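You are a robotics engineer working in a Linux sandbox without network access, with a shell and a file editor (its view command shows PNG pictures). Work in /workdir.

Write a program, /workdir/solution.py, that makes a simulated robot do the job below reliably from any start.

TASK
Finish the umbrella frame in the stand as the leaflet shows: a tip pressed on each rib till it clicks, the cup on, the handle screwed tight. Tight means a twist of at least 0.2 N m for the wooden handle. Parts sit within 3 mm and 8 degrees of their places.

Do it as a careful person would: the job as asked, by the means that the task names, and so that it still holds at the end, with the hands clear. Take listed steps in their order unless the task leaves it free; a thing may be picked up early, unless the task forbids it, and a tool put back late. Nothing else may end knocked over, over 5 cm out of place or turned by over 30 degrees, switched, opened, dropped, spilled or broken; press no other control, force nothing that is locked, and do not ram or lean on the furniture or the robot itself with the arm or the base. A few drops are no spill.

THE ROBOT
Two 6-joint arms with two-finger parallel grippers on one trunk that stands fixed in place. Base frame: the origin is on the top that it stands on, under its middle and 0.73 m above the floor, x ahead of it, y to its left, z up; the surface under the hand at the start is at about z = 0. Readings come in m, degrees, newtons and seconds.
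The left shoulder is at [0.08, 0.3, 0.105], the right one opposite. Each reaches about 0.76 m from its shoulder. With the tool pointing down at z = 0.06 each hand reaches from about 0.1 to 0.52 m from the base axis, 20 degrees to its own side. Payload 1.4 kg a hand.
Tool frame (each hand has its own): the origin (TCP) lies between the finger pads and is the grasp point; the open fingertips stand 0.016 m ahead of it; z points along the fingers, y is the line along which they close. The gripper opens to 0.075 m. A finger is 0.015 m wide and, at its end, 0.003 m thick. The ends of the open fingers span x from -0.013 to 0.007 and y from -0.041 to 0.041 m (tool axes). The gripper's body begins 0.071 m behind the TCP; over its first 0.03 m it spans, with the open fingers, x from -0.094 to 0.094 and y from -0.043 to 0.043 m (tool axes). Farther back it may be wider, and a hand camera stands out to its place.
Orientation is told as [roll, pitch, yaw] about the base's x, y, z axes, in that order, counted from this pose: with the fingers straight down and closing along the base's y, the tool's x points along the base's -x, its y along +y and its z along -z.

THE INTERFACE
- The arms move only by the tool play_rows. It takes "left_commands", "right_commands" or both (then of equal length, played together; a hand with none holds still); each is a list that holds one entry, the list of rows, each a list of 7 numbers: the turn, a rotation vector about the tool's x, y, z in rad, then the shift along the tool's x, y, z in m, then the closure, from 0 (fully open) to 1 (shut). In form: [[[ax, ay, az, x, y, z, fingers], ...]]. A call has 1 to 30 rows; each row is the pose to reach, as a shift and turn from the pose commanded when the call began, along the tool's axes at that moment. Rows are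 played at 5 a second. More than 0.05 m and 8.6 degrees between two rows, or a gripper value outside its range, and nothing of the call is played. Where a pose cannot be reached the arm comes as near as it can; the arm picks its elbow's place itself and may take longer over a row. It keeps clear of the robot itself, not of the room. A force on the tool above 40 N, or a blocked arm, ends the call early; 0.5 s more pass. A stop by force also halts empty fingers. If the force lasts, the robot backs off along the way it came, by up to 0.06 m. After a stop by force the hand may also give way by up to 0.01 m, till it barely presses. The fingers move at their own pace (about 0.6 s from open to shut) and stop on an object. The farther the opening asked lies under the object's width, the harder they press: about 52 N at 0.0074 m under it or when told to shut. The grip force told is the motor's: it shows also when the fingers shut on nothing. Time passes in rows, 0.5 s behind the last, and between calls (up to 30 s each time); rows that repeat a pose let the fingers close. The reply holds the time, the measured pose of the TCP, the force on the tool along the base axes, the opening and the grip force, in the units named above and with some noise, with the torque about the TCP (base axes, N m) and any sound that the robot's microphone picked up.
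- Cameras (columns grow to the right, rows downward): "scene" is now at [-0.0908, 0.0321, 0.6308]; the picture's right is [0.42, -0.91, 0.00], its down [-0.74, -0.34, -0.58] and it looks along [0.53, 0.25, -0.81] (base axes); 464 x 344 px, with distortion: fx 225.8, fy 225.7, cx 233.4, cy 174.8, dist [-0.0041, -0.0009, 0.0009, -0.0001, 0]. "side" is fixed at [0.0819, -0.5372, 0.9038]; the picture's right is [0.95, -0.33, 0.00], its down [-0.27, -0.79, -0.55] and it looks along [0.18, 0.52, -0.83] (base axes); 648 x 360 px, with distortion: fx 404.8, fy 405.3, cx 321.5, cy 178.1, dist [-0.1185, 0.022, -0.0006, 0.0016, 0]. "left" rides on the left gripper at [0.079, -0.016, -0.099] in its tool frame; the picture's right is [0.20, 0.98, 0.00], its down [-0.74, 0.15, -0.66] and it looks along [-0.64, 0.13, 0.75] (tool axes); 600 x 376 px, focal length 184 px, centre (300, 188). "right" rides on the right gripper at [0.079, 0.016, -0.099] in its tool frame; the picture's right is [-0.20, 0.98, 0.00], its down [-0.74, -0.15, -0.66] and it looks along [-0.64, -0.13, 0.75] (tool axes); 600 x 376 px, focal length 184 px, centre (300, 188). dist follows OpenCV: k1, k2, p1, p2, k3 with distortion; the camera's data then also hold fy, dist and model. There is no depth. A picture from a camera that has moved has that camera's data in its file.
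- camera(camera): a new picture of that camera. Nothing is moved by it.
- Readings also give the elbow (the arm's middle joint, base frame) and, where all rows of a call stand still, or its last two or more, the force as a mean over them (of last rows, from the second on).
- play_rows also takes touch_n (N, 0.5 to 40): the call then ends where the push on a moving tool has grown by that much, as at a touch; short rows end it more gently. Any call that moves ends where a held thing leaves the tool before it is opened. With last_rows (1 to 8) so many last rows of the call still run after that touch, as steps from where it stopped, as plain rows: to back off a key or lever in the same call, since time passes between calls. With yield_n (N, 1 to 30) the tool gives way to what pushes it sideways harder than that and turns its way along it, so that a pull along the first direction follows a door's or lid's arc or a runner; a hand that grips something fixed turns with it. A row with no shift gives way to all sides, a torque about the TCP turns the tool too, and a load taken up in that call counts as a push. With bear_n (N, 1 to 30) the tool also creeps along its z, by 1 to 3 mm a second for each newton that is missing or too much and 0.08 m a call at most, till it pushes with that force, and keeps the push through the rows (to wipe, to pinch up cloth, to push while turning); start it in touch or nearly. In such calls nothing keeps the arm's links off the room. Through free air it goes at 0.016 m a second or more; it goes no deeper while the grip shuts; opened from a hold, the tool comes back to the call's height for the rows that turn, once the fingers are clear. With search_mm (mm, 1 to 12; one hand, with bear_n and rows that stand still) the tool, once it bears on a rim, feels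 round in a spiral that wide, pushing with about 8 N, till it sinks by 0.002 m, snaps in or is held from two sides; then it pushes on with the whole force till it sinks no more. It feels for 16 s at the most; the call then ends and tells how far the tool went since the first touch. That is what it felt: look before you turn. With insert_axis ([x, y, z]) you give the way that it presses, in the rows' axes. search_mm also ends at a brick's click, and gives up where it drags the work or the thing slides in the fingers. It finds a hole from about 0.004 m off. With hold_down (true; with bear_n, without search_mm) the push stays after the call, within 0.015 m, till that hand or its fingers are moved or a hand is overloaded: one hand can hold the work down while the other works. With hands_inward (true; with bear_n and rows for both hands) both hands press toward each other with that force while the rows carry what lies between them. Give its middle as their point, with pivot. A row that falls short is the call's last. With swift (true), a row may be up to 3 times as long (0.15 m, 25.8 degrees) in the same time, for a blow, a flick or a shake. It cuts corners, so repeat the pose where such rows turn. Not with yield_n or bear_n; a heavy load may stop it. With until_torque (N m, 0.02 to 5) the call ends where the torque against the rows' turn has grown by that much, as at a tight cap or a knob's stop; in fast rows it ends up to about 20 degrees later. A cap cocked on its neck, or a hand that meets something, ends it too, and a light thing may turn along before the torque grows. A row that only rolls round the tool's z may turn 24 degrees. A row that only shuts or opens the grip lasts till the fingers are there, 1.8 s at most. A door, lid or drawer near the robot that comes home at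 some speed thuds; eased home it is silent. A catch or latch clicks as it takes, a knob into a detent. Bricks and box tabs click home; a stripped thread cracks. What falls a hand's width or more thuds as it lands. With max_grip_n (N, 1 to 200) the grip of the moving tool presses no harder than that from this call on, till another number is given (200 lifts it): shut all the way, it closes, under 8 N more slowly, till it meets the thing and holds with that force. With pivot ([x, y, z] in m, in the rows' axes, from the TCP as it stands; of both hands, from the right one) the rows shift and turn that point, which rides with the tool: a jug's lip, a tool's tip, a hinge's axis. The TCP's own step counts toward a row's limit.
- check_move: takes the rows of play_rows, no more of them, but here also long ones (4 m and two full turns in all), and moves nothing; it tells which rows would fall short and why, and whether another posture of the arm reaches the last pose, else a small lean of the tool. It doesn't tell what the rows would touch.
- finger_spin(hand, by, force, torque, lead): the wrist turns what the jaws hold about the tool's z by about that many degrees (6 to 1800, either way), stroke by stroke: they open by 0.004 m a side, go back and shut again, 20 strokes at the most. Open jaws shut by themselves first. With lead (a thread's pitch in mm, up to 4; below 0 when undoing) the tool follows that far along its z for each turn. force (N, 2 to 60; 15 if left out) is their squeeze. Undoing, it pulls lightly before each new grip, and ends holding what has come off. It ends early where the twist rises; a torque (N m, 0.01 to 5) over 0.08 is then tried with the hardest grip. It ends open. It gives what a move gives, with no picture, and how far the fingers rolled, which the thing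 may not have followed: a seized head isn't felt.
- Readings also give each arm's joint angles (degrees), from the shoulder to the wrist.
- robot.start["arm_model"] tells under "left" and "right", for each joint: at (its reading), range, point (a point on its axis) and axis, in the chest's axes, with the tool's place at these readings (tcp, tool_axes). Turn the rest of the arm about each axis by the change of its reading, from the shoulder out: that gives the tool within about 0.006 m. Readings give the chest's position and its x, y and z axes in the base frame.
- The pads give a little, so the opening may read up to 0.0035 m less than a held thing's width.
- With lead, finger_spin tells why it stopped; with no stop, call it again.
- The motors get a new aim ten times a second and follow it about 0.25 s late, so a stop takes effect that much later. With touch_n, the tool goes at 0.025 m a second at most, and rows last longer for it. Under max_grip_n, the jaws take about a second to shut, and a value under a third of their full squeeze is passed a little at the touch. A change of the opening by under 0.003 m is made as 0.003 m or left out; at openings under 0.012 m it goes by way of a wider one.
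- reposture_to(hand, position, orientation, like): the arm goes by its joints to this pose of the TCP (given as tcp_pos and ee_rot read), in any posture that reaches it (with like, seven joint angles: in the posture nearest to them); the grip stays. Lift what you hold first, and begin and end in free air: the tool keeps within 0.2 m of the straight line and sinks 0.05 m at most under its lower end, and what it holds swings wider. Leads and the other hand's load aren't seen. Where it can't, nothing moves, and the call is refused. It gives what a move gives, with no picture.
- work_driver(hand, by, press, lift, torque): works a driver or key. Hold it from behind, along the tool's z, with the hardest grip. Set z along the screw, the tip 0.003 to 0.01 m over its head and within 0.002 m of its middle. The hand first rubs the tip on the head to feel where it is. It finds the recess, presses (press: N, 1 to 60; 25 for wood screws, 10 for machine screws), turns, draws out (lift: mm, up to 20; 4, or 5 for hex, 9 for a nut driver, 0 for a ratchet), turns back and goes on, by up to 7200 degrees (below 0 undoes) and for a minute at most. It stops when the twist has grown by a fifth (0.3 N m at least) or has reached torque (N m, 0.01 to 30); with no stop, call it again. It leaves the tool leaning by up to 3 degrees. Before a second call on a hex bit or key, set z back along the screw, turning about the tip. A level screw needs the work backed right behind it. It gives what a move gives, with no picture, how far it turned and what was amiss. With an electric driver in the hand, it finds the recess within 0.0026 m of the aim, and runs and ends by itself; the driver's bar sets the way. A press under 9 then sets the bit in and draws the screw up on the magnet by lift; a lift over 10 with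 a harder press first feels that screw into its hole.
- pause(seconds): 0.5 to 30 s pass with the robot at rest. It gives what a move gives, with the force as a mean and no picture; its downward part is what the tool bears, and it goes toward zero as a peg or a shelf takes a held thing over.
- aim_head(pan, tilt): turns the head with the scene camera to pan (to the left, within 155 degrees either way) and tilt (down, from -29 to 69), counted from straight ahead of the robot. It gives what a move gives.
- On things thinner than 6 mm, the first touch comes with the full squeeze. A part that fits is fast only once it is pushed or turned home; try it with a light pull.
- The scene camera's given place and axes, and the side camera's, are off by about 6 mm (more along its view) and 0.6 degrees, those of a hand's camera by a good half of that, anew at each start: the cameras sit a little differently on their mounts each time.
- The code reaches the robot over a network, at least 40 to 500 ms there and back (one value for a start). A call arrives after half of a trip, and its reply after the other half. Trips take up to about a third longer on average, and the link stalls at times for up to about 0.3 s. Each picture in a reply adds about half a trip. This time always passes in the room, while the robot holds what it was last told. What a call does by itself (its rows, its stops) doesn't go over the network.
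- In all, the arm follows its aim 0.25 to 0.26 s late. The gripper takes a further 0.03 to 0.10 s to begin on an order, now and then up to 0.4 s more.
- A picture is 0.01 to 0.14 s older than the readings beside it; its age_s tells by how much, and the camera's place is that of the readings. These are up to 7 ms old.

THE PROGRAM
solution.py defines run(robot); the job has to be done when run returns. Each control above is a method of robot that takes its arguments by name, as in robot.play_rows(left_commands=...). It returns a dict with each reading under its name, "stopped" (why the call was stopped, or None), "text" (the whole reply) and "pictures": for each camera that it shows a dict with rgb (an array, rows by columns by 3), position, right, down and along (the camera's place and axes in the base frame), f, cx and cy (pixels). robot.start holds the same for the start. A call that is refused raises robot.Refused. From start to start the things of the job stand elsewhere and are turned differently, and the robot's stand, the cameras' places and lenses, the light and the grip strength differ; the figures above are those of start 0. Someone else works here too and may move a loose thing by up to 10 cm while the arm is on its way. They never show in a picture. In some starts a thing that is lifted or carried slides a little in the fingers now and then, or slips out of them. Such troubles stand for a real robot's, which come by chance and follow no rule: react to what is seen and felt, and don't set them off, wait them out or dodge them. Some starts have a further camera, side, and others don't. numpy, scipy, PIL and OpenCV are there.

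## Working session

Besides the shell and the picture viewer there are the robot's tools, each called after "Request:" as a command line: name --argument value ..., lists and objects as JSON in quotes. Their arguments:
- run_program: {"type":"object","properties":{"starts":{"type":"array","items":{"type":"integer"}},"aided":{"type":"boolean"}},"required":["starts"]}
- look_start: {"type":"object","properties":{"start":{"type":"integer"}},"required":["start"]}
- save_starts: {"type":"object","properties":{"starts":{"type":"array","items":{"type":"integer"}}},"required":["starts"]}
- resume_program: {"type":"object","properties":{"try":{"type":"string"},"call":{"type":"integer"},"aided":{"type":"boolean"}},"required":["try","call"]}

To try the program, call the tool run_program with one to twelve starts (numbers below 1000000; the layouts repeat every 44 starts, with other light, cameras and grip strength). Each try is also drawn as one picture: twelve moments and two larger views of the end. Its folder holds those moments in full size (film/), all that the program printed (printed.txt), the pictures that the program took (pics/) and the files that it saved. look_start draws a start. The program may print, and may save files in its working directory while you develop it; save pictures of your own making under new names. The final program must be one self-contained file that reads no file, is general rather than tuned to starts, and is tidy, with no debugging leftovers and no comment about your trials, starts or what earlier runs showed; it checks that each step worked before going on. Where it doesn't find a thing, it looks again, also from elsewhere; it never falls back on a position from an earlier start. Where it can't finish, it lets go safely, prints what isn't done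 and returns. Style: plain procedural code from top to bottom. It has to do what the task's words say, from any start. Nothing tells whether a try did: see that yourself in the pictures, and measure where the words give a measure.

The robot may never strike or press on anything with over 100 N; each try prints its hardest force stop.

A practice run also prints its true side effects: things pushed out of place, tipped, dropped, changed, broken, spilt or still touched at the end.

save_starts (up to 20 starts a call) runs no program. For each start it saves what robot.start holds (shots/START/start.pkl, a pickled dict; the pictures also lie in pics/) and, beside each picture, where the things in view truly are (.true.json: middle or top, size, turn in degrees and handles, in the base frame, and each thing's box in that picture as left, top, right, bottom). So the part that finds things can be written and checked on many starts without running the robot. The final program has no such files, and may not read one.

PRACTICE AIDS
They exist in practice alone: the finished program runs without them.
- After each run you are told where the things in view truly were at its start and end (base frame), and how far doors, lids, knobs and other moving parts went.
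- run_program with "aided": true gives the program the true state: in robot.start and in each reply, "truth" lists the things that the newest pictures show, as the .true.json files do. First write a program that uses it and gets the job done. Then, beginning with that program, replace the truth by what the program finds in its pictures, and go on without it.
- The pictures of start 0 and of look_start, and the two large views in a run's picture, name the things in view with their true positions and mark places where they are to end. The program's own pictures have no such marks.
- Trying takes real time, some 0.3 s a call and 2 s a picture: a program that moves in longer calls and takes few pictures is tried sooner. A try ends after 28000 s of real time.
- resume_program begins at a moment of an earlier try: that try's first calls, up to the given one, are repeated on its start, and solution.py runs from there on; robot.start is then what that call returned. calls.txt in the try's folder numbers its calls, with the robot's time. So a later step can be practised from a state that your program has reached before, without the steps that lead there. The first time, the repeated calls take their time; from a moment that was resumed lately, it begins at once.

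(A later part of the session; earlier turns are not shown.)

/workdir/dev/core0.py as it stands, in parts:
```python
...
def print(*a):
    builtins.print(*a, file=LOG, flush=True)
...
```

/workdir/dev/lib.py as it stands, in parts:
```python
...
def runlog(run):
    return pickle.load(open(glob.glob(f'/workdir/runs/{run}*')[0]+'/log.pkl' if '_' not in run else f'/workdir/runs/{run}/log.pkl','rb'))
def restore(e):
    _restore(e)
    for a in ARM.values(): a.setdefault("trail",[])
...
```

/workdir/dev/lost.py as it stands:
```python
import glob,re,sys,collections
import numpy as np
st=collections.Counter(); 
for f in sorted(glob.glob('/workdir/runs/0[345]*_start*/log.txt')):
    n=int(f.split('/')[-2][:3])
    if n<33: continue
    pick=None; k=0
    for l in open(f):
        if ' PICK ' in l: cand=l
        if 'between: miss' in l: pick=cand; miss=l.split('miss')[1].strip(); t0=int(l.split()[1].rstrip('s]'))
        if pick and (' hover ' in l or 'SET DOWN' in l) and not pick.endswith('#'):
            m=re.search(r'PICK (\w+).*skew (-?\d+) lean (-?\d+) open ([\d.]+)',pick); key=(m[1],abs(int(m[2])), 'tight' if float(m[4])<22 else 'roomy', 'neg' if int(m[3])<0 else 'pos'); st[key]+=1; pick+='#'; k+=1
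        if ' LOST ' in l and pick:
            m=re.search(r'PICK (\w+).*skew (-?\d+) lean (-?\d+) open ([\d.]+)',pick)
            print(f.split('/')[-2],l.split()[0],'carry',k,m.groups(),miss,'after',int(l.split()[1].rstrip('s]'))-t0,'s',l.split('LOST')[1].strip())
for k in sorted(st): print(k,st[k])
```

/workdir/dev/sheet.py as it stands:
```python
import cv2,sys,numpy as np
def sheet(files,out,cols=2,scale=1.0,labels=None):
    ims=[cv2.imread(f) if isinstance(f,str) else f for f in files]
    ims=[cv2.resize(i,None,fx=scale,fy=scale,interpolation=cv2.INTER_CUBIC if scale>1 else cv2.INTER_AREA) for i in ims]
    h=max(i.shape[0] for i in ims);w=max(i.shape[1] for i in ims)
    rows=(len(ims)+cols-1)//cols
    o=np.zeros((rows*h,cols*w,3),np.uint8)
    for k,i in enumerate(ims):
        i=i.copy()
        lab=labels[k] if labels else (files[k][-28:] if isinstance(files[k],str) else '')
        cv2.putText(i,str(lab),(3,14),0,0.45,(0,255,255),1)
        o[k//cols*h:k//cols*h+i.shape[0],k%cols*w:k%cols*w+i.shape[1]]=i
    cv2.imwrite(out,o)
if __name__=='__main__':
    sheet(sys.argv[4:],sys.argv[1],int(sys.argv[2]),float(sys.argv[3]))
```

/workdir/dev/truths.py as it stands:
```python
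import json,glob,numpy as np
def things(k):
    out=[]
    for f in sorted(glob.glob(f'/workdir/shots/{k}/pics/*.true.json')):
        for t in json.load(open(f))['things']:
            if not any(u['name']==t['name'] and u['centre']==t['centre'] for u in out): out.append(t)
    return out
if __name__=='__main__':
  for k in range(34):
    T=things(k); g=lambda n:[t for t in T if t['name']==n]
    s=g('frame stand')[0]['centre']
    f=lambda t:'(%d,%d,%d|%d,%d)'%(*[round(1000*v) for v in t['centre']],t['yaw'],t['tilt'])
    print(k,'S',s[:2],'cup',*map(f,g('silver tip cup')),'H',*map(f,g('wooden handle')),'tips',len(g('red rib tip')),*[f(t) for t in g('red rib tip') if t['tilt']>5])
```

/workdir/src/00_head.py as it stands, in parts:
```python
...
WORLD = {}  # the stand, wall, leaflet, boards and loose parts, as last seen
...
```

Request:
run_program --starts '[74,76,77,44,88,90,91,92,93,94,95,96]' --aided true

```text
start 74: the program ran to its end; ended at 1807 s after 1017 calls; force stops 0; side effects: none; picture: runs/052_start74/film.png
truly, at the start (base frame, m): silver tip cup middle [0.211, 0.147, 0.008], turned 17.0 degrees; red rib tip middle [0.176, 0.12, 0.005], turned -25.0 degrees; red rib tip middle [0.312, 0.3, 0.026], turned -90.0 degrees; red rib tip middle [0.312, 0.24, 0.026], turned -90.0 degrees; red rib tip middle [0.362, 0.3, 0.026], turned -90.0 degrees; red rib tip middle [0.362, 0.24, 0.026], turned -90.0 degrees; red rib tip middle [0.231, 0.269, 0.005], turned 169.0 degrees; red rib tip middle [0.433, 0.132, 0.005], turned -104.0 degrees; wooden handle middle [0.417, -0.091, 0.015], turned 31.0 degrees; tip board middle [0.337, 0.27, 0.01], turned -90.0 degrees; tipping leaflet middle [0.572, -0.19, 0.133], turned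 -90.0 degrees; handle board middle [0.31, -0.128, 0.012], turned -108.0 degrees; frame stand middle [0.337, 0.07, 0.105], turned -90.0 degrees
truly, at the end (base frame, m): silver tip cup middle [0.337, 0.07, 0.186], turned -19.0 degrees; red rib tip middle [0.38, 0.112, 0.186], turned 157.0 degrees; red rib tip middle [0.337, 0.13, 0.186], turned 81.0 degrees; red rib tip middle [0.294, 0.028, 0.186], turned 177.0 degrees; red rib tip middle [0.295, 0.113, 0.186], turned -141.0 degrees; red rib tip middle [0.277, 0.07, 0.186], turned 147.0 degrees; red rib tip middle [0.337, 0.01, 0.186], turned -138.0 degrees; red rib tip middle [0.397, 0.07, 0.186], turned -46.0 degrees; red rib tip middle [0.379, 0.028, 0.186], turned 131.0 degrees; wooden handle middle [0.337, 0.07, 0.225], turned 137.0 degrees
Handle tightened; the twist read 0.55 N m.
The frame is finished.

start 76: the program ran to its end; ended at 1458 s after 799 calls; force stops 0; side effects: none; picture: runs/052_start76/film.png
truly, at the start (base frame, m): silver tip cup middle [0.317, -0.243, 0.015], turned -12.0 degrees; red rib tip middle [0.178, -0.066, 0.005], turned 115.0 degrees; red rib tip middle [0.224, -0.073, 0.005], turned 130.0 degrees; red rib tip middle [0.362, 0.2, 0.026], turned -90.0 degrees; red rib tip middle [0.362, 0.14, 0.026], turned -90.0 degrees; red rib tip middle [0.412, 0.2, 0.026], turned -90.0 degrees; red rib tip middle [0.412, 0.14, 0.026], turned -90.0 degrees; red rib tip middle [0.241, -0.018, 0.005], turned 103.0 degrees; red rib tip middle [0.063, 0.043, 0.005], turned 159.0 degrees; wooden handle middle [0.265, 0.008, 0.015], turned -10.0 degrees; handle board middle [0.39, -0.204, 0.012], turned -95.0 degrees; tip board middle [0.387, 0.17,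 0.01], turned -90.0 degrees; tipping leaflet middle [0.628, -0.27, 0.133], turned -91.0 degrees; frame stand middle [0.387, -0.03, 0.105], turned -90.0 degrees
truly, at the end (base frame, m): silver tip cup middle [0.387, -0.03, 0.186], turned 102.0 degrees; red rib tip middle [0.387, -0.09, 0.186], turned -142.0 degrees; red rib tip middle [0.345, -0.072, 0.186], turned 155.0 degrees; red rib tip middle [0.345, 0.012, 0.186], turned -168.0 degrees; red rib tip middle [0.429, 0.012, 0.186], turned -125.0 degrees; red rib tip middle [0.327, -0.03, 0.186], turned -138.0 degrees; red rib tip middle [0.387, 0.03, 0.186], turned -126.0 degrees; red rib tip middle [0.447, -0.03, 0.186], turned -148.0 degrees; red rib tip middle [0.429, -0.072, 0.186], turned -5.0 degrees; wooden handle middle [0.387, -0.03, 0.225], turned -123.0 degrees
Handle tightened; the twist read 0.51 N m.
The frame is finished.

start 77: the program ran to its end; ended at 1530 s after 729 calls; force stops 0; side effects: none; picture: runs/052_start77/film.png
truly, at the start (base frame, m): silver tip cup middle [0.258, -0.026, 0.008], turned -137.0 degrees; red rib tip middle [0.651, 0.249, 0.005], turned 40.0 degrees; red rib tip middle [0.362, 0.25, 0.026], turned -90.0 degrees; red rib tip middle [0.362, 0.19, 0.026], turned -90.0 degrees; red rib tip middle [0.412, 0.25, 0.026], turned -90.0 degrees; red rib tip middle [0.412, 0.19, 0.026], turned -90.0 degrees; red rib tip middle [0.472, 0.185, 0.017], turned -177.0 degrees; red rib tip middle [0.362, 0.164, 0.017], turned -90.0 degrees; wooden handle middle [0.264, -0.061, 0.015], turned -51.0 degrees; tip board middle [0.387, 0.22, 0.01], turned -90.0 degrees; handle board middle [0.389, -0.168, 0.012], turned -94.0 degrees; tipping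 leaflet middle [0.61, -0.266, 0.133], turned -87.0 degrees; frame stand middle [0.387, 0.02, 0.105], turned -90.0 degrees
truly, at the end (base frame, m): silver tip cup middle [0.387, 0.019, 0.186], turned -128.0 degrees; red rib tip middle [0.345, 0.062, 0.186], turned -23.0 degrees; red rib tip middle [0.387, -0.04, 0.186], turned 33.0 degrees; red rib tip middle [0.447, 0.02, 0.186], turned -126.0 degrees; red rib tip middle [0.429, -0.023, 0.186], turned -84.0 degrees; red rib tip middle [0.387, 0.08, 0.186], turned -65.0 degrees; red rib tip middle [0.429, 0.062, 0.186], turned -114.0 degrees; red rib tip middle [0.327, 0.02, 0.186], turned 120.0 degrees; red rib tip middle [0.344, -0.022, 0.186], turned -98.0 degrees; wooden handle middle [0.387, 0.02, 0.225], turned 58.0 degrees
Handle tightened; the twist read 0.52 N m.
The frame is finished.

start 44: the program ran to its end; ended at 1499 s after 762 calls; force stops 0; side effects: none; picture: runs/052_start44/film.png
truly, at the start (base frame, m): silver tip cup middle [0.191, -0.096, 0.008], turned 77.0 degrees; red rib tip middle [0.421, 0.145, 0.005], turned -114.0 degrees; red rib tip middle [0.174, 0.17, 0.005], turned -145.0 degrees; red rib tip middle [0.262, 0.25, 0.026], turned -90.0 degrees; red rib tip middle [0.262, 0.19, 0.026], turned -90.0 degrees; red rib tip middle [0.312, 0.25, 0.026], turned -90.0 degrees; red rib tip middle [0.312, 0.19, 0.026], turned -90.0 degrees; red rib tip middle [0.538, 0.03, 0.005], turned -8.0 degrees; red rib tip middle [0.443, 0.071, 0.005], turned -36.0 degrees; wooden handle middle [0.405, 0.025, 0.015], turned 144.0 degrees; tipping leaflet middle [0.517, -0.251, 0.133], turned -85.0 degrees; tip board middle [0.287, 0.22, 0.01], turned -90.0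 degrees; handle board middle [0.279, -0.149, 0.012], turned -94.0 degrees; frame stand middle [0.287, 0.02, 0.105], turned -90.0 degrees
truly, at the end (base frame, m): silver tip cup middle [0.286, 0.02, 0.186], turned 28.0 degrees; red rib tip middle [0.226, 0.023, 0.186], turned 163.0 degrees; red rib tip middle [0.326, -0.024, 0.186], turned 156.0 degrees; red rib tip middle [0.33, 0.061, 0.186], turned -54.0 degrees; red rib tip middle [0.245, 0.065, 0.186], turned -50.0 degrees; red rib tip middle [0.288, 0.08, 0.186], turned -141.0 degrees; red rib tip middle [0.346, 0.018, 0.186], turned -140.0 degrees; red rib tip middle [0.283, -0.04, 0.186], turned -99.0 degrees; red rib tip middle [0.242, -0.02, 0.186], turned -15.0 degrees; wooden handle middle [0.286, 0.02, 0.225], turned 142.0 degrees
Handle tightened; the twist read 0.47 N m.
The frame is finished.

start 88: the program ran to its end; ended at 1558 s after 927 calls; force stops 0; side effects: none; picture: runs/052_start88/film.png
truly, at the start (base frame, m): silver tip cup middle [0.191, -0.096, 0.008], turned 77.0 degrees; red rib tip middle [0.421, 0.145, 0.005], turned -114.0 degrees; red rib tip middle [0.312, 0.25, 0.026], turned -90.0 degrees; red rib tip middle [0.538, 0.03, 0.005], turned -8.0 degrees; red rib tip middle [0.443, 0.071, 0.005], turned -36.0 degrees; wooden handle middle [0.405, 0.025, 0.015], turned 144.0 degrees; tipping leaflet middle [0.517, -0.251, 0.133], turned -85.0 degrees; tip board middle [0.287, 0.22, 0.01], turned -90.0 degrees; handle board middle [0.279, -0.149, 0.012], turned -94.0 degrees; frame stand middle [0.287, 0.02, 0.105], turned -90.0 degrees
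truly, at the end (base frame, m): silver tip cup middle [0.287, 0.019, 0.186], turned 29.0 degrees; red rib tip middle [0.227, 0.02, 0.186], turned -164.0 degrees; red rib tip middle [0.287, -0.04, 0.186], turned -105.0 degrees; red rib tip middle [0.329, 0.062, 0.186], turned -141.0 degrees; red rib tip middle [0.245, 0.063, 0.186], turned -139.0 degrees; red rib tip middle [0.287, 0.08, 0.186], turned -169.0 degrees; red rib tip middle [0.347, 0.02, 0.186], turned -138.0 degrees; red rib tip middle [0.329, -0.022, 0.186], turned 69.0 degrees; red rib tip middle [0.244, -0.022, 0.186], turned -172.0 degrees; wooden handle middle [0.287, 0.02, 0.225], turned 143.0 degrees
Handle tightened; the twist read 0.46 N m.
The frame is finished.

start 90: the program ran to its end; ended at 1357 s after 750 calls; force stops 0; side effects: none; picture: runs/052_start90/film.png
truly, at the start (base frame, m): silver tip cup middle [0.25, 0.073, 0.008], turned -88.0 degrees; red rib tip middle [0.473, 0.235, 0.012], turned 90.0 degrees; red rib tip middle [0.522, 0.004, 0.005], turned 172.0 degrees; red rib tip middle [0.362, 0.2, 0.026], turned -90.0 degrees; red rib tip middle [0.362, 0.14, 0.026], turned -90.0 degrees; red rib tip middle [0.412, 0.2, 0.026], turned -90.0 degrees; red rib tip middle [0.412, 0.14, 0.026], turned -90.0 degrees; red rib tip middle [0.411, 0.114, 0.017], turned 150.0 degrees; red rib tip middle [0.214, 0.128, 0.005], turned 175.0 degrees; wooden handle middle [0.466, -0.227, 0.024], turned -49.0 degrees; handle board middle [0.383, -0.218, 0.012], turned -101.0 degrees; tip board middle [0.387, 0.17, 0.01], turned -90.0 degrees; tipping leaflet middle [0.618, -0.314, 0.133], turned -89.0 degrees; frame stand middle [0.387, -0.03, 0.105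], turned -90.0 degrees
truly, at the end (base frame, m): silver tip cup middle [0.387, -0.03, 0.186], turned -136.0 degrees; red rib tip middle [0.447, -0.03, 0.186], turned -104.0 degrees; red rib tip middle [0.429, -0.072, 0.186], turned 12.0 degrees; red rib tip middle [0.345, 0.012, 0.186], turned -138.0 degrees; red rib tip middle [0.429, 0.012, 0.186], turned -126.0 degrees; red rib tip middle [0.387, 0.03, 0.186], turned -126.0 degrees; red rib tip middle [0.387, -0.09, 0.186], turned -69.0 degrees; red rib tip middle [0.344, -0.072, 0.186], turned -137.0 degrees; red rib tip middle [0.327, -0.03, 0.186], turned 144.0 degrees; wooden handle middle [0.387, -0.03, 0.225], turned -124.0 degrees
Handle tightened; the twist read 0.46 N m.
The frame is finished.

start 91: the program ran to its end; ended at 1609 s after 1147 calls; force stops 0; side effects: none; picture: runs/052_start91/film.png
truly, at the start (base frame, m): silver tip cup middle [0.272, -0.12, 0.008], turned -99.0 degrees; red rib tip middle [0.433, 0.142, 0.005], turned -36.0 degrees; red rib tip middle [0.233, 0.08, 0.005], turned -54.0 degrees; red rib tip middle [0.362, 0.1, 0.026], turned -90.0 degrees; red rib tip middle [0.362, 0.04, 0.026], turned -90.0 degrees; red rib tip middle [0.412, 0.1, 0.026], turned -90.0 degrees; red rib tip middle [0.412, 0.04, 0.026], turned -90.0 degrees; red rib tip middle [0.376, -0.211, 0.005], turned 130.0 degrees; red rib tip middle [0.556, -0.096, 0.005], turned 157.0 degrees; wooden handle middle [0.456, -0.288, 0.015], turned -50.0 degrees; handle board middle [0.372, -0.333, 0.012], turned -100.0 degrees; frame stand middle [0.387, -0.13, 0.105], turned -90.0 degrees; tipping leaflet middle [0.616, -0.39, 0.133], turned -86.0 degrees; tip board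 middle [0.387, 0.07, 0.01], turned -90.0 degrees
truly, at the end (base frame, m): silver tip cup middle [0.387, -0.13, 0.186], turned -65.0 degrees; red rib tip middle [0.387, -0.07, 0.186], turned 82.0 degrees; red rib tip middle [0.345, -0.087, 0.186], turned -142.0 degrees; red rib tip middle [0.429, -0.172, 0.186], turned -141.0 degrees; red rib tip middle [0.429, -0.088, 0.186], turned -84.0 degrees; red rib tip middle [0.447, -0.13, 0.186], turned -66.0 degrees; red rib tip middle [0.387, -0.19, 0.186], turned -66.0 degrees; red rib tip middle [0.344, -0.172, 0.186], turned -149.0 degrees; red rib tip middle [0.327, -0.13, 0.186], turned 149.0 degrees; wooden handle middle [0.387, -0.13, 0.225], turned -170.0 degrees
Handle tightened; the twist read 0.48 N m.
The frame is finished.

start 92: the program ran to its end; ended at 1172 s after 765 calls; force stops 0; side effects: none; picture: runs/052_start92/film.png
truly, at the start (base frame, m): silver tip cup middle [0.248, -0.193, 0.008], turned -122.0 degrees; red rib tip middle [0.471, 0.076, 0.005], turned 14.0 degrees; red rib tip middle [0.342, 0.255, 0.005], turned -138.0 degrees; red rib tip middle [0.312, 0.2, 0.026], turned -90.0 degrees; red rib tip middle [0.312, 0.14, 0.026], turned -90.0 degrees; red rib tip middle [0.362, 0.2, 0.026], turned -90.0 degrees; red rib tip middle [0.362, 0.14, 0.026], turned -90.0 degrees; red rib tip middle [0.305, 0.172, 0.017], turned 33.0 degrees; red rib tip middle [0.136, 0.139, 0.005], turned 175.0 degrees; wooden handle middle [0.361, -0.188, 0.027], turned 164.0 degrees; handle board middle [0.339, -0.22, 0.012], turned -105.0 degrees; tipping leaflet middle [0.561, -0.31, 0.133], turned -84.0 degrees; tip board middle [0.337, 0.17, 0.01], turned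 -90.0 degrees; frame stand middle [0.337, -0.03, 0.105], turned -90.0 degrees
truly, at the end (base frame, m): silver tip cup middle [0.337, -0.03, 0.186], turned -141.0 degrees; red rib tip middle [0.38, 0.013, 0.186], turned 115.0 degrees; red rib tip middle [0.337, 0.03, 0.186], turned -162.0 degrees; red rib tip middle [0.337, -0.09, 0.186], turned -169.0 degrees; red rib tip middle [0.277, -0.03, 0.186], turned -45.0 degrees; red rib tip middle [0.295, 0.013, 0.186], turned -153.0 degrees; red rib tip middle [0.295, -0.072, 0.186], turned -45.0 degrees; red rib tip middle [0.379, -0.072, 0.186], turned 134.0 degrees; red rib tip middle [0.397, -0.03, 0.186], turned 138.0 degrees; wooden handle middle [0.337, -0.03, 0.225], turned -145.0 degrees
Handle tightened; the twist read 0.47 N m.
The frame is finished.

start 93: the program ran to its end; ended at 1148 s after 641 calls; force stops 0; side effects: none; picture: runs/052_start93/film.png
truly, at the start (base frame, m): silver tip cup middle [0.191, -0.079, 0.008], turned -13.0 degrees; red rib tip middle [0.37, 0.351, 0.005], turned -122.0 degrees; red rib tip middle [0.246, 0.066, 0.005], turned -2.0 degrees; red rib tip middle [0.312, 0.3, 0.026], turned -90.0 degrees; red rib tip middle [0.312, 0.24, 0.026], turned -90.0 degrees; red rib tip middle [0.362, 0.3, 0.026], turned -90.0 degrees; red rib tip middle [0.362, 0.24, 0.026], turned -90.0 degrees; wooden handle middle [0.281, -0.031, 0.015], turned 153.0 degrees; tip board middle [0.337, 0.27, 0.01], turned -90.0 degrees; tipping leaflet middle [0.559, -0.177, 0.133], turned -85.0 degrees; handle board middle [0.351, -0.133, 0.012], turned -91.0 degrees; frame stand middle [0.337, 0.07, 0.105], turned -90.0 degrees
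truly, at the end (base frame, m): silver tip cup middle [0.338, 0.07, 0.186], turned 19.0 degrees; red rib tip middle [0.337, 0.131, 0.186], turned -120.0 degrees; red rib tip middle [0.295, 0.113, 0.186], turned 171.0 degrees; red rib tip middle [0.338, 0.011, 0.186], turned -137.0 degrees; red rib tip middle [0.379, 0.114, 0.186], turned 171.0 degrees; red rib tip middle [0.397, 0.071, 0.186], turned -125.0 degrees; red rib tip middle [0.295, 0.028, 0.186], turned 136.0 degrees; red rib tip middle [0.277, 0.07, 0.186], turned 164.0 degrees; wooden handle middle [0.337, 0.071, 0.225], turned -162.0 degrees
Handle tightened; the twist read 0.46 N m.
The frame is finished.

start 94: the program ran to its end; ended at 1526 s after 1070 calls; force stops 0; side effects: none; picture: runs/052_start94/film.png
truly, at the start (base frame, m): silver tip cup middle [0.423, -0.174, 0.008], turned 56.0 degrees; red rib tip middle [0.538, 0.293, 0.005], turned -47.0 degrees; red rib tip middle [0.149, 0.181, 0.005], turned 99.0 degrees; red rib tip middle [0.362, 0.2, 0.026], turned -90.0 degrees; red rib tip middle [0.362, 0.14, 0.026], turned -90.0 degrees; red rib tip middle [0.412, 0.2, 0.026], turned -90.0 degrees; red rib tip middle [0.412, 0.14, 0.026], turned -90.0 degrees; red rib tip middle [0.306, 0.319, 0.005], turned 175.0 degrees; red rib tip middle [0.295, 0.03, 0.005], turned -55.0 degrees; wooden handle middle [0.281, -0.244, 0.015], turned 98.0 degrees; handle board middle [0.394, -0.234, 0.012], turned -93.0 degrees; tip board middle [0.387, 0.17, 0.01], turned -90.0 degrees; tipping leaflet middle [0.606, -0.306, 0.133], turned -90.0 degrees; frame stand middle [0.387, -0.03, 0.105], turned -90.0 degrees
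truly, at the end (base frame, m): silver tip cup middle [0.386, -0.031, 0.186], turned -1.0 degrees; red rib tip middle [0.426, -0.075, 0.186], turned 140.0 degrees; red rib tip middle [0.383, -0.091, 0.186], turned -12.0 degrees; red rib tip middle [0.325, -0.029, 0.186], turned -140.0 degrees; red rib tip middle [0.429, 0.01, 0.186], turned -128.0 degrees; red rib tip middle [0.388, 0.029, 0.186], turned -128.0 degrees; red rib tip middle [0.345, 0.013, 0.186], turned -140.0 degrees; red rib tip middle [0.341, -0.072, 0.186], turned 164.0 degrees; red rib tip middle [0.445, -0.033, 0.186], turned -120.0 degrees; wooden handle middle [0.385, -0.031, 0.225], turned -168.0 degrees
Handle tightened; the twist read 0.48 N m.
The frame is finished.

start 95: the program ran to its end; ended at 1856 s after 926 calls; force stops 0; side effects: none; picture: runs/052_start95/film.png
truly, at the start (base frame, m): silver tip cup middle [0.279, -0.084, 0.008], turned 161.0 degrees; red rib tip middle [0.272, 0.169, 0.005], turned -19.0 degrees; red rib tip middle [0.539, 0.111, 0.005], turned -11.0 degrees; red rib tip middle [0.362, 0.35, 0.026], turned -90.0 degrees; red rib tip middle [0.362, 0.29, 0.026], turned -90.0 degrees; red rib tip middle [0.412, 0.35, 0.026], turned -90.0 degrees; red rib tip middle [0.412, 0.29, 0.026], turned -90.0 degrees; red rib tip middle [0.427, 0.22, 0.005], turned -165.0 degrees; red rib tip middle [0.219, 0.112, 0.005], turned 155.0 degrees; wooden handle middle [0.245, 0.203, 0.015], turned 98.0 degrees; tip board middle [0.387, 0.32, 0.01], turned -90.0 degrees; frame stand middle [0.387, 0.12, 0.105], turned -90.0 degrees; tipping leaflet middle [0.602, -0.153, 0.133], turned -91.0 degrees; handle board middle [0.388, -0.061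, 0.012], turned -90.0 degrees
truly, at the end (base frame, m): silver tip cup middle [0.386, 0.121, 0.186], turned 135.0 degrees; red rib tip middle [0.427, 0.078, 0.186], turned 115.0 degrees; red rib tip middle [0.388, 0.181, 0.186], turned -94.0 degrees; red rib tip middle [0.345, 0.165, 0.186], turned 154.0 degrees; red rib tip middle [0.326, 0.123, 0.186], turned -142.0 degrees; red rib tip middle [0.343, 0.08, 0.186], turned 142.0 degrees; red rib tip middle [0.385, 0.061, 0.186], turned -127.0 degrees; red rib tip middle [0.446, 0.12, 0.186], turned 120.0 degrees; red rib tip middle [0.43, 0.162, 0.186], turned 127.0 degrees; wooden handle middle [0.386, 0.121, 0.225], turned 140.0 degrees
Handle tightened; the twist read 0.50 N m.
The frame is finished.

start 96: the program ran to its end; ended at 1365 s after 838 calls; force stops 0; side effects: none; picture: runs/052_start96/film.png
truly, at the start (base frame, m): silver tip cup middle [0.512, 0.139, 0.008], turned -177.0 degrees; red rib tip middle [0.594, 0.127, 0.005], turned -124.0 degrees; red rib tip middle [0.231, 0.058, 0.005], turned -113.0 degrees; red rib tip middle [0.362, 0.35, 0.026], turned -90.0 degrees; red rib tip middle [0.362, 0.29, 0.026], turned -90.0 degrees; red rib tip middle [0.412, 0.35, 0.026], turned -90.0 degrees; red rib tip middle [0.412, 0.29, 0.026], turned -90.0 degrees; red rib tip middle [0.471, 0.171, 0.005], turned -149.0 degrees; red rib tip middle [0.544, 0.149, 0.005], turned -113.0 degrees; wooden handle middle [0.237, -0.088, 0.015], turned -123.0 degrees; tip board middle [0.387, 0.32, 0.01], turned -90.0 degrees; frame stand middle [0.387, 0.12, 0.105], turned -90.0 degrees; handle board middle [0.398, -0.076, 0.012], turned -88.0 degrees; tipping leaflet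 middle [0.616, -0.155, 0.133], turned -86.0 degrees
truly, at the end (base frame, m): silver tip cup middle [0.388, 0.121, 0.186], turned -112.0 degrees; red rib tip middle [0.328, 0.12, 0.186], turned 157.0 degrees; red rib tip middle [0.346, 0.078, 0.186], turned -122.0 degrees; red rib tip middle [0.389, 0.061, 0.186], turned -125.0 degrees; red rib tip middle [0.431, 0.08, 0.186], turned -113.0 degrees; red rib tip middle [0.429, 0.165, 0.186], turned -101.0 degrees; red rib tip middle [0.448, 0.123, 0.186], turned -53.0 degrees; red rib tip middle [0.344, 0.163, 0.186], turned -40.0 degrees; red rib tip middle [0.386, 0.181, 0.186], turned -168.0 degrees; wooden handle middle [0.388, 0.121, 0.225], turned -145.0 degrees
Handle tightened; the twist read 0.47 N m.
The frame is finished.
```

```bash
cd /workdir/dev; for s in 74 76 77 44 88 90 91 92 93 94 95 96; do echo "== $s: $(grep -c 'PICK' ../runs/052_start$s/log.txt) picks, $(grep -c 'NOT CAUGHT' ../runs/052_start$s/log.txt) nc"; P="LOST|SEARCH|SET DOWN|NO WAY|NUDGE|Error|REFUSED|STOP |REGRIP|STAND|real time" W=110 ./sm2 052 $s | grep -v "torque" | cut -c1-110 | head -14; done; P="sits" W=120 ./sm2 052 93
```

```text
== 74: 13 picks, 1 nc
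[443] NUDGE tip [231. 271. 5.] yaw -91 s0.77 f0.30 err [-4. 1.9 0.2] 85 left 0.33 [ 3.5 -19.7 0. ] [0. 0. 1.]
[469] NUDGE tip [233. 260. 5.] yaw -93 s0.81 f0.41 err [-1.7 0.4 0.2] 86 left 0.42 [ 3.5 -19.7 0. ] [0. 0. 1.]
[487] NUDGE tip [231. 248. 5.] yaw -96 s0.75 f0.37 err [-2.7 -0.1 0.2] 85 left 0.47 [ 3.5 -19.7 0. ] [0. 0. 1.
[512] NUDGE tip [233. 238. 5.] yaw -94 s0.78 f0.43 err [-1.9 -0.2 0.2] 85 left 0.42 [ 3.5 -19.7 0. ] [0. 0. 1.
[530] NUDGE tip [230. 228. 5.] yaw -91 s0.70 f0.31 err [-4.3 -0.6 0.2] 85 left 0.75 [ 10.4 -59.1 0. ] [0. 0. 1
[570] SET DOWN right 1.04 [175.9 -55.2 20. ]
[717] SET DOWN right 1.04 [186.2 -44. 14.7]
[719] STOP stopped in row 25 (right hand): the held thing left the tool; the commanded pose is now the measure
[719] LOST right [181.1 -47. 52.1]
[719] SEARCH tip [ 0.1811 -0.047 0.0521]
[759] SET DOWN left 1.03 [129.2 -83.1 16.5]
[1017] real time 3509 cpu 236
== 76: 13 picks, 0 nc
[352] STOP stopped in row 6 (right hand): the arm was blocked; the commanded pose is now the measured one []
[411] STOP stopped in row 7 (right hand): the arm was blocked; the commanded pose is now the measured one []
[450] STOP None ["right hand out of reach, approached as far as the arm can: row 2 (row 2:  the robot's body; 
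[452] STOP None ["right hand out of reach, approached as far as the arm can: row 1 (row 1:  the robot's body; 
[482] SET DOWN left 1.04 [198.1 -84.4 16. ]
[486] STOP stopped in row 7 (left hand): the held thing left the tool; the commanded pose is now the measured 
[486] LOST left [197. -83.4 19.7]
[486] SEARCH tip [ 0.197 -0.0834 0.0197]
[524] STOP stopped in row 9 (left hand): the held thing left the tool; the commanded pose is now the measured 
[524] LOST left [ 325.1 -125.6 192.3]
[524] SEARCH tip [ 0.3251 -0.1256 0.1923]
[799] real time 2602 cpu 134
== 77: 11 picks, 0 nc
[206] REGRIP left 2 0.46 yaw 336 lean 40 179.6
[310] STOP stopped in row 7 (left hand): the arm was blocked; the commanded pose is now the measured one []
[417] STOP stopped in row 7 (left hand): the arm was blocked; the commanded pose is now the measured one []
[460] SET DOWN left 1.18 [186. 17.4 17.3]
[517] STOP stopped in row 7 (right hand): the arm was blocked; the commanded pose is now the measured one []
[729] real time 2642 cpu 114
== 44: 12 picks, 1 nc
[283] SEARCH tip [0.4435 0.0714 0.0049]
[362] SET DOWN left 1.18 [136.7 10.6 16. ]
[362] NO WAY left [ 77.0194 -17.2613 140.6947 14.9209 91.2082 1.1933]
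[430] STOP stopped in row 7 (right hand): the arm was blocked; the commanded pose is now the measured one []
[435] STOP stopped in row 25 (right hand): the arm was blocked; the commanded pose is now the measured one []
[463] SET DOWN left 0.9 [470. 253.1 17.8]
[762] real time 2817 cpu 139
== 88: 12 picks, 2 nc
[312] REGRIP left 4 0.56 yaw 300 lean 28 179.8
[407] SET DOWN left 1.04 [263.7 405.3 18.5]
[421] SEARCH tip [0.267 0.4098 0.0056]
[494] STOP stopped in row 7 (left hand): the arm was blocked; the commanded pose is now the measured one []
[499] STOP stopped in row 26 (left hand): the arm was blocked; the commanded pose is now the measured one []
[507] REGRIP right 6 0.51 yaw 48 lean 40 178.9
[535] SEARCH tip [0.497 0.0686 0.0051]
[566] SET DOWN left 0.92 [415.6 106.7 16.3]
[630] REGRIP left 7 0.5 yaw 300 lean 40 179.3
[667] REGRIP right 7 0.52 yaw 36 lean 40 179.0
[927] real time 2889 cpu 153
== 90: 14 picks, 0 nc
[226] STOP stopped in row 8 (left hand): the arm was blocked; the commanded pose is now the measured one []
[255] SET DOWN left 0.09 [430.9 282. 29.3]
[309] STOP stopped in row 7 (left hand): the arm was blocked; the commanded pose is now the measured one []
[445] SET DOWN left 0.88 [139.6 82.3 17.4]
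[606] SET DOWN right 1.19 [ 370.3 -332.1 20.3]
[750] real time 2470 cpu 129
== 91: 12 picks, 3 nc
[367] STOP stopped in row 6 (right hand): the arm was blocked; the commanded pose is now the measured one []
[459] SET DOWN right 1.18 [214.4 62.6 19.6]
[511] STOP stopped in row 8 (left hand): the arm was blocked; the commanded pose is now the measured one []
[632] SET DOWN right 1.19 [ 206.9 -374.6 20.2]
[1147] real time 3570 cpu 127
== 92: 11 picks, 0 nc
[292] STOP stopped in row 8 (left hand): the arm was blocked; the commanded pose is now the measured one []
[417] SET DOWN left 1.04 [385.6 305.6 18.8]
[468] STOP stopped in row 7 (left hand): the arm was blocked; the commanded pose is now the measured one []
[765] real time 2325 cpu 101
== 93: 11 picks, 0 nc
[255] STOP stopped in row 7 (left hand): the arm was blocked; the commanded pose is now the measured one []
[260] STOP stopped in row 25 (left hand): the arm was blocked; the commanded pose is now the measured one []
[318] STOP stopped in row 6 (left hand): the arm was blocked; the commanded pose is now the measured one []
[641] real time 2193 cpu 102
== 94: 11 picks, 0 nc
[275] STOP stopped in row 6 (left hand): the arm was blocked; the commanded pose is now the measured one []
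[280] STOP stopped in row 23 (left hand): the arm was blocked; the commanded pose is now the measured one []
[288] REGRIP right 5 0.51 yaw 36 lean 40 178.6
[348] SET DOWN left 0.85 [251.7 9.5 12.4]
[399] STOP stopped in row 7 (left hand): the arm was blocked; the commanded pose is now the measured one []
[454] STOP stopped in row 7 (right hand): the arm was blocked; the commanded pose is now the measured one []
[509] STOP stopped in row 7 (left hand): the arm was blocked; the commanded pose is now the measured one []
[1070] real time 3256 cpu 97
== 95: 13 picks, 1 nc
[105] REGRIP left 4 0.54 yaw 336 lean 28 179.4
[434] STOP stopped in row 6 (left hand): the arm was blocked; the commanded pose is now the measured one []
[439] STOP stopped in row 24 (left hand): the arm was blocked; the commanded pose is now the measured one []
[447] REGRIP left 0 0.52 yaw 336 lean 40 178.6
[494] SET DOWN left 1.2 [153.8 104.6 17.9]
[508] SEARCH tip [0.155 0.1026 0.0055]
[612] SET DOWN left 1.19 [256.9 52.3 16.9]
[629] SEARCH tip [0.2593 0.0522 0.0055]
[705] SEARCH cup [ 0.28 -0.0872 0.008 ]
[926] real time 3187 cpu 163
== 96: 12 picks, 0 nc
[276] STOP stopped in row 8 (right hand): the arm was blocked; the commanded pose is now the measured one []
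[322] STOP stopped in row 7 (left hand): the arm was blocked; the commanded pose is now the measured one []
[327] STOP stopped in row 25 (left hand): the arm was blocked; the commanded pose is now the measured one []
[330] STAND 2.0 [1. 0.7 0. ]
[337] REGRIP left 2 0.52 yaw 336 lean 28 179.2
[392] SEARCH tip [0.597 0.1254 0.005 ]
[449] STOP stopped in row 6 (left hand): the arm was blocked; the commanded pose is now the measured one []
[485] SET DOWN left 1.18 [219.6 387.9 17.3]
[838] real time 2646 cpu 107
[92] sits right tip 7 [ 0.1 0.2 -0.1] [0.52] 0.96 | true [ 0.6 -0.3 0.4] 0
[92] sits left tip 7 [ 0.3 -0.1 -0.1] [0.59] 0.92 | true [ 0.5 -0.7 0.4] 0
[132] sits right tip 0 [0.1 0.1 0.3] [0.4] 0.97 | true [0.1 0. 0.8] 1
[132] sits left tip 0 [ 0.4 -0.2 0.1] [0.59] 0.91 | true [ 0.2 -0.2 0.6] 1
[175] sits right tip 6 [0.1 0.1 0.1] [0.6] 0.92 | true [0.2 0.1 0.6] 1
[175] sits left tip 6 [ 0.3 -0.4 0.1] [0.66] 0.94 | true [ 0.2 -0.3 0.6] 1
[217] sits right tip 1 [0. 0.1 0.2] [0.46] 0.89 | true [0.4 0.5 0.7] 0
[217] sits left tip 1 [ 0.4 -0.2 -0.1] [0.53] 0.97 | true [0.7 0.3 0.4] 0
[266] sits right tip 2 [0. 0.1 0.5] [0.72] 0.98 | true [1. 0.1 1. ] 1
[266] sits left tip 2 [ 0.1 -0.1 0.6] [0.7] 0.84 | true [ 1.1 -0.1 1.1] 1
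[324] sits right tip 4 [0.2 0.1 0.2] [0.54] 1.0 | true [0.9 1.2 0.7] 1
[324] sits left tip 4 [ 0.1 -0.2 0.8] [0.72] 0.86 | true [1.2 0.9 1.3] 1
[375] sits right tip 5 [0.2 0.3 0.2] [0.66] 0.96 | true [-0.3 0.8 0.7] 1
[375] sits left tip 5 [ 0.2 -0.3 0.1] [0.63] 0.95 | true [-0.5 0.3 0.6] 1
[460] sits right tip 3 [0.1 0.4 0.2] [0.64] 0.96 | true [1.6 0.7 0.7] 1
[460] sits left tip 3 [ 0.1 -0.3 0. ] [0.46] 0.94 | true [1.7 0.3 0.5] 1
[509] sits left cup stud [0.2 0.1 0.3] [0.4] 1.0 | true [0.1 0. 0.8] 0
[509] sits right cup stud [-0.2 0.3 0.5] [0.44] 1.0 | true [-0.1 0.4 1. ] 0
[548] sits left handle stud [-0.1 -0.2 5.5] [0.6] 0.91 | true [ 0. -0.1 1. ] 0
[548] sits right handle stud [0.7 0.4 5.4] [0.64] 0.92 | true [0.5 0.2 0.9] 0
[639] sits left handle stud [-0.2 0.3 -1.3] [0.49] 0.93 | true [-0.1 0.2 -0.8] 0
```

```bash
cd /workdir/dev; for a in "95 494 535" "95 690 725" "96 380 410" "44 270 305" "88 407 440"; do echo "== $a"; P="PLAN|PICK|SEARCH|refine|part |SET DOWN" W=140 ./sm2 052 $a | cut -c1-140; done
```

```text
== 95 494 535
[494] SET DOWN left 1.2 [153.8 104.6 17.9]
[502] PLAN tip [155. 103. 6.] yaw -19 s0.70 f0.00 err [26.3 17.7 0.5] 85 left value 1.10
[508] refine tip [(0.64, 0.51), (0.59, 0.24)]
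[508] SEARCH tip [0.155 0.1026 0.0055]
[524] part tip [125. 85. 5.] yaw 90 s0.67 f0.00 err [-3.7 0.4 0.3] 85
[524] part tip [545. 109. 5.] yaw 162 s0.37 f0.00 err [ 1.9 -0.2 0.1] 85
[524] part cup [280. -88. 8.] yaw 0 tilt 0 s0.73 f0.00 err [-2.7 -1.8 0. ] 0
[524] part handle [249. 204. 15.] yaw -18 s0.71 f0.00 err [ 0.3 3.4 -0.3] 87
[524] PLAN tip [125. 85. 5.] yaw 90 s0.67 f0.00 err [-3.7 0.4 0.3] 85 left value 0.34
[530] refine tip [(0.79, 0.46), (0.74, 0.21)]
[530] PICK tip [125. 83. 5.] yaw 87 s0.79 f0.46 err [-4.1 -2.3 0.1] 85 left m0.62 d0.42 skew -13 lean -62 open 34.5 back True
== 95 690 725
[697] PLAN cup [280. -87. 8.] yaw 0 tilt 0 s0.73 f0.00 err [-2.7 -1.2 0. ] 0 left value 1.01
[705] SEARCH cup [ 0.28 -0.0872 0.008 ]
[718] part cup [265. -1. 8.] yaw 0 tilt 0 s0.75 f0.00 err [-2.7 0.4 0. ] 0
[718] part handle [247. 203. 15.] yaw 0 s0.68 f0.00 err [-2.1 1.8 -0. ] 87
[718] PLAN cup [265. -1. 8.] yaw 0 tilt 0 s0.75 f0.00 err [-2.7 0.4 0. ] 0 left value 1.01
== 96 380 410
[386] PLAN tip [597. 125. 5.] yaw 55 s0.86 f0.39 err [ 36.2 -12.4 -0. ] 85 left value 0.09
[392] refine tip [(0.8, 0.27), (0.7, 0.12)]
[392] refine cup [(0.62, 0.34), (0.11, 0.08)]
[392] SEARCH tip [0.597 0.1254 0.005 ]
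[404] part tip [560. 138. 5.] yaw 90 s0.73 f0.00 err [-0.8 -0.2 0.3] 85
[404] part tip [477. 171. 5.] yaw 36 s0.59 f0.00 err [-84.2 32.8 0.2] 85
[404] part cup [515. 139. 8.] yaw 0 tilt 0 s0.83 f0.00 err [0.2 0.6 0. ] 0
[404] part handle [241. -91. 15.] yaw 54 s0.70 f0.00 err [ 1.4 -2.8 -0.1] 87
[404] PLAN tip [560. 138. 5.] yaw 90 s0.73 f0.00 err [-0.8 -0.2 0.3] 85 left value 0.76
[410] refine tip [(0.81, 0.36), (0.75, 0.18)]
[410] refine cup [(0.5, 0.48), (0.24, 0.25)]
[410] PICK tip [558. 136. 5.] yaw 87 s0.81 f0.36 err [-2.3 -1.8 0.1] 85 left m0.76 d0.76 skew 0 lean 72 open 31.6 back True
== 44 270 305
[277] PLAN tip [444. 71. 5.] yaw 144 s0.84 f0.26 err [-2.6 -0. -0.1] 85 left value 0.45
[283] refine tip [(0.75, 0.42), (0.75, 0.21)]
[283] refine tip [(0.2, 0.09), (0.2, 0.07)]
[283] refine handle [(0.7, 0.29), (0.68, 0.11)]
[283] SEARCH tip [0.4435 0.0714 0.0049]
[295] part tip [495. 74. 5.] yaw 126 s0.72 f0.00 err [-4.9 -2.4 0.2] 85
[295] part tip [537. 28. 5.] yaw 180 s0.60 f0.00 err [-3.9 -2.6 0.3] 85
[295] part tip [175. 172. 5.] yaw -54 s0.17 f0.00 err [-2.3 2. 0.2] 85
[295] part cup [195. -95. 8.] yaw 0 tilt 0 s0.58 f0.00 err [0.9 0.6 0. ] 0
[295] part handle [402. 24. 15.] yaw 144 s0.71 f0.00 err [-6.3 -1.6 -0.1] 87
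[295] PLAN tip [495. 74. 5.] yaw 126 s0.72 f0.00 err [-4.9 -2.4 0.2] 85 left value 0.45
[301] refine tip [(0.73, 0.31), (0.7, 0.18)]
[301] refine tip [(0.72, 0.39), (0.67, 0.2)]
[301] refine handle [(0.61, 0.31), (0.57, 0.13)]
[301] PICK tip [498. 76. 5.] yaw 118 s0.72 f0.39 err [-1.7 -0.9 -0. ] 85 left m0.88 d0.45 skew 0 lean -61 open 31.6 back True
== 88 407 440
[407] SET DOWN left 1.04 [263.7 405.3 18.5]
[415] PLAN tip [267. 410. 6.] yaw -64 s0.70 f0.00 err [-66.3 45.5 0.6] 85 left value 0.95
[421] refine tip [(0.55, 0.2), (0.5, 0.13)]
[421] SEARCH tip [0.267 0.4098 0.0056]
[433] part tip [326. 364. 5.] yaw 144 s0.67 f0.00 err [-7.3 -0.5 0.2] 85
[433] part tip [497. 69. 5.] yaw 162 s0.60 f0.00 err [-44.3 39.3 0.1] 85
[433] part cup [193. -95. 8.] yaw 0 tilt 0 s0.49 f0.00 err [-1.5 1.7 0. ] 0
[433] part handle [407. 21. 15.] yaw -37 s0.63 f0.12 err [-1.3 -3.3 -0.1] 87
[433] PLAN tip [326. 364. 5.] yaw 144 s0.67 f0.00 err [-7.3 -0.5 0.2] 85 left value 0.66
[439] refine tip [(0.78, 0.34), (0.74, 0.18)]
[439] PICK tip [328. 364. 5.] yaw 150 s0.78 f0.34 err [-5.3 -0.1 -0. ] 85 left m0.70 d0.70 skew -13 lean 62 open 33.4 back True
```

```bash
cd /workdir/runs; cat 052_start*/log.txt | grep HEARD | sed 's/.*HEARD//' | sort | uniq -c | sort -rn | head; for s in 74 76 77 44 88 90 91 92 93 94 95 96; do echo "$s $(grep -c 'HEARD.*\(snap\|click\)' 052_start$s/log.txt) strokes $(grep -c ' stroke ' 052_start$s/log.txt) $(grep 'SCREW' 052_start$s/log.txt | sed 's/.*SCREW//' | tr '\n' ';')"; done; cd ../dev; P="stroke|step" W=130 ./sm2 052 91 | tail -30
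```

```text
     96  snap
      1  thud
74 8 strokes 16  left 35 6 -89;
76 8 strokes 15  right 40 89 -11;
77 8 strokes 16  right 45 89 -6;
44 8 strokes 15  left 35 -1 -101;
88 8 strokes 16  left 35 -6 -101;
90 8 strokes 15  right 45 89 -11;
91 8 strokes 16  right 40 77 -23;
92 8 strokes 15  left 40 0 -100;
93 8 strokes 15  left 40 11 -89;
94 8 strokes 16  right 45 89 -11;
95 8 strokes 15  left 35 21 -79;
96 8 strokes 15  left 40 22 -78;
[1103] step [0.1, 0.01, 0.09] ([0.387, -0.13, 0.225], -82.0, 0)
[1104] step [0.22, -0.02, 0.07] ([0.387, -0.13, 0.225], -85.0, 0)
[1105] step [0.2, 0.07, 0.11] ([0.387, -0.13, 0.225], -89.0, 0)
[1106] step [0.2, -0.07, 0.1] ([0.387, -0.13, 0.225], -91.0, 0)
[1107] step [0.2, 0.1, 0.13] ([0.387, -0.13, 0.225], -94.0, 0)
[1108] step [0.18, -0.05, 0.09] ([0.387, -0.13, 0.225], -97.0, 0)
[1109] step [0.15, 0.1, 0.08] ([0.387, -0.13, 0.225], -100.0, 0)
[1110] step [0.11, -0.01, 0.09] ([0.387, -0.13, 0.225], -103.0, 0)
[1111] step [0.04, 0.12, 0.1] ([0.387, -0.13, 0.225], -106.0, 0)
[1112] step [0.14, 0.03, 0.09] ([0.387, -0.13, 0.225], -109.0, 0)
[1113] step [-0.03, 0.13, 0.09] ([0.387, -0.13, 0.225], -112.0, 0)
[1114] step [-0.07, 0.15, 0.1] ([0.387, -0.13, 0.225], -114.0, 0)
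[1115] step [-0.05, 0.04, 0.09] ([0.387, -0.13, 0.225], -117.0, 0)
[1116] step [-0.01, -0.02, 0.09] ([0.387, -0.13, 0.225], -121.0, 0)
[1117] step [-0.01, -0.06, 0.06] ([0.387, -0.13, 0.225], -124.0, 0)
[1118] step [0.12, 0.05, 0.04] ([0.387, -0.13, 0.225], -127.0, 0)
[1119] step [0.03, 0.09, 0.09] ([0.387, -0.13, 0.225], -129.0, 0)
[1125] stroke 10 -0.07 0.0305 ([0.387, -0.13, 0.225], -138.0, 0)
[1126] step [0.2, 0.03, 0.1] ([0.387, -0.13, 0.225], -138.0, 0)
[1127] step [0.1, 0.04, 0.12] ([0.387, -0.13, 0.225], -141.0, 0)
[1128] step [0.16, -0.02, 0.08] ([0.387, -0.13, 0.225], -144.0, 0)
[1129] step [0.12, 0.2, 0.1] ([0.387, -0.13, 0.225], -148.0, 0)
[1130] step [0.2, -0.02, 0.11] ([0.387, -0.13, 0.225], -150.0, 0)
[1131] step [0.22, 0.01, 0.17] ([0.387, -0.13, 0.225], -153.0, 0)
[1132] step [-0.06, 0.29, 0.21] ([0.387, -0.13, 0.225], -156.0, 0)
[1133] step [0.16, 0.06, 0.22] ([0.387, -0.13, 0.225], -159.0, 0)
[1134] step [0.12, 0.25, 0.27] ([0.387, -0.13, 0.225], -162.0, 0)
[1135] step [0.21, 0.18, 0.37] ([0.387, -0.13, 0.225], -164.0, 0)
[1136] step [0.25, 0.15, 0.43] ([0.387, -0.13, 0.225], -167.0, 0)
[1137] step [0.26, 0.2, 0.48] ([0.387, -0.13, 0.225], -170.0, 0)
```

```bash
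cd /workdir/dev; P="PICK|===|LOST|SEARCH|sits|hover|held" W=150 ./sm2 050 76 395 440 | cut -c1-170; cat > g1.py <<'EOF'
exec(open('/workdir/dev/lib.py').read())
L=runlog('050_start76')
for i in range(405,440):
    e=L[i]
    if e['tag'].startswith('picture'):
        t=[(x['centre'],x['yaw'],x['tilt']) for x in e.get('truth',[]) if 'rib tip' in x['name'] and 0.1<x['centre'][2]<0.18]
        print(i,e['tag'],t)
restore(L[417]); print(WORLD['stand'],WORLD['tipped'])
EOF
python3 g1.py; cat pv.py; python3 lost.py 2>&1 | tail -40
```

```text
[403] hover left 1 0.79 yaw 288 lean 70 [ 22. 9. 90. 25. 40. -12.]
[409] STOP stopped in row 12 (left hand): the held thing left the tool; the commanded pose is now the measured one []
[412] LOST left [430.3 26.1 223.6]
[417] sits right tip 1 [ 0. -0.1 -3.2] [0.05] | true [-9.6 21.3 22.3] 85
[417] sits left tip 1 [0.5 0.1 4.9] [0.21] | true [-9.3 21.5 30.4] 85
416 picture left [([0.439, -0.009, 0.161], -164.0, 85)]
417 picture right [([0.439, -0.009, 0.161], -164.0, 85)]
427 picture right [([0.439, -0.009, 0.161], -164.0, 85)]
428 picture left [([0.439, -0.009, 0.161], -164.0, 85)]
436 picture right [([0.439, -0.009, 0.161], -164.0, 85)]
437 picture left [([0.439, -0.009, 0.161], -164.0, 85)]
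[ 0.3906 -0.0299  0.    ] {0, 2, 3, 4, 5, 6, 7}
# usage: pv.py RUN_start idx... [-k scale] : views with the known parts' outlines (state after the picture)
exec(open('/workdir/dev/lib.py').read())
L=runlog(sys.argv[1]); ims=[]
half=int(os.environ.get('HALF',110)); k=float(os.environ.get('K',2))
for i in map(int,sys.argv[2:]):
    if not L[i]['tag'].startswith('picture'): print(i,'no picture',[j for j in range(i-3,i+4) if L[j]['tag'].startswith('picture')]); continue
    v=logview(L,i); restore(L[min(i+1,len(L)-1)])
    parts=list(WORLD['parts'])+[in_world(ARM[s]['held'],*v['hands'][s][:2]) for s in SIGN if ARM[s]['held']]
    pts=np.vstack([outline(v['p'],c) for c in parts]) if parts else ()
    if v['cam'] in SIGN:
        p,R,_=v['hands'][v['cam']]; c=np.array([float(x)/1000 for x in os.environ['AT'].split(',')]) if 'AT' in os.environ else p+R[:,2]*0.02-UP*0.02
        ims.append(crop(v,c,half,k,pts))
    else: ims.append(cv2.resize(whole(v,2,pts),(int(2*half*k),)*2))
n=int(os.environ.get('N',3)); ims+=[ims[0]*0]*(-len(ims)%n)
cv2.imwrite('/workdir/dev/a.png',np.vstack([np.hstack(ims[i:i+n]) for i in range(0,len(ims),n)]))
035_start8 [458 carry 9 ('tip', '0', '62', '31.6') [ 0.5 -1.  -0.5] after 8 s right [438.6 -24.2 228.6]
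035_start8 [575 carry 11 ('cup', '-13', '40', '48.0') [-0.2 -0.3  0. ] after 6 s left [514.  145.   62.1]
037_start14 [546 carry 9 ('tip', '0', '-92', '31.6') [2.  0.3 0.2] after 13 s left [128.  136.2  29.5]
038_start18 [121 carry 2 ('tip', '0', '40', '31.6') [ 1.5 -0.5  0.6] after 7 s right [197.8 272.3 243.1]
039_start31 [846 carry 12 ('handle', '0', '91', '52.0') [ 0.6  1.1 -0.1] after 7 s right [ 420.2 -200.2  113.5]
039_start33 [463 carry 8 ('tip', '0', '-41', '31.6') [-2.2  1.2  1.1] after 16 s left [568.   64.1 298.4]
048_start46 [391 carry 7 ('tip', '0', '-152', '31.6') [1.4 1.8 0.2] after 12 s left [363.  311.1  67.5]
049_start54 [154 carry 3 ('tip', '0', '40', '31.6') [-0.6 -1.5 -0.1] after 9 s left [407.7 111.9 318.5]
049_start54 [587 carry 10 ('tip', '-54', '-40', '45.1') [-0.1 -0.1  0. ] after 11 s left [619.   93.6 189.1]
050_start65 [606 carry 8 ('tip', '13', '67', '18.3') [ 0.3  0.8 -0.3] after 10 s left [286.2  71.  253.6]
050_start69 [521 carry 7 ('tip', '90', '-5', '48.6') [ 0.8 -0.3  0.1] after 16 s left [295.  293.8 177.2]
050_start76 [412 carry 8 ('tip', '13', '67', '18.3') [ 0.3  0.8 -0.3] after 20 s left [430.3  26.1 223.6]
052_start74 [719 carry 9 ('tip', '0', '62', '31.6') [-1.2 -1.3 -0.6] after 200 s right [181.1 -47.   52.1]
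052_start76 [486 carry 8 ('tip', '54', '-50', '45.1') [-1.4 -1.8  0.7] after 19 s left [197.  -83.4  19.7]
052_start76 [524 carry 9 ('tip', '13', '49', '33.2') [-1.   1.2 -0.4] after 7 s left [ 325.1 -125.6  192.3]
('cup', 0, 'roomy', 'pos') 74
('cup', 13, 'roomy', 'pos') 5
('handle', 0, 'roomy', 'neg') 9
('handle', 0, 'roomy', 'pos') 69
('handle', 13, 'roomy', 'pos') 8
('handle', 90, 'roomy', 'pos') 5
('tip', 0, 'roomy', 'neg') 49
('tip', 0, 'roomy', 'pos') 614
('tip', 0, 'tight', 'neg') 5
('tip', 0, 'tight', 'pos') 19
('tip', 13, 'roomy', 'neg') 9
('tip', 13, 'roomy', 'pos') 47
('tip', 13, 'tight', 'pos') 15
('tip', 54, 'roomy', 'neg') 3
('tip', 54, 'roomy', 'pos') 1
('tip', 66, 'roomy', 'pos') 5
('tip', 78, 'roomy', 'neg') 1
('tip', 78, 'roomy', 'pos') 2
('tip', 90, 'roomy', 'neg') 13
('tip', 90, 'roomy', 'pos') 20
('tip', 90, 'tight', 'pos') 1
('tip', 102, 'roomy', 'neg') 2
('tip', 102, 'roomy', 'pos') 6
('tip', 114, 'roomy', 'neg') 1
('tip', 114, 'roomy', 'pos') 1
```

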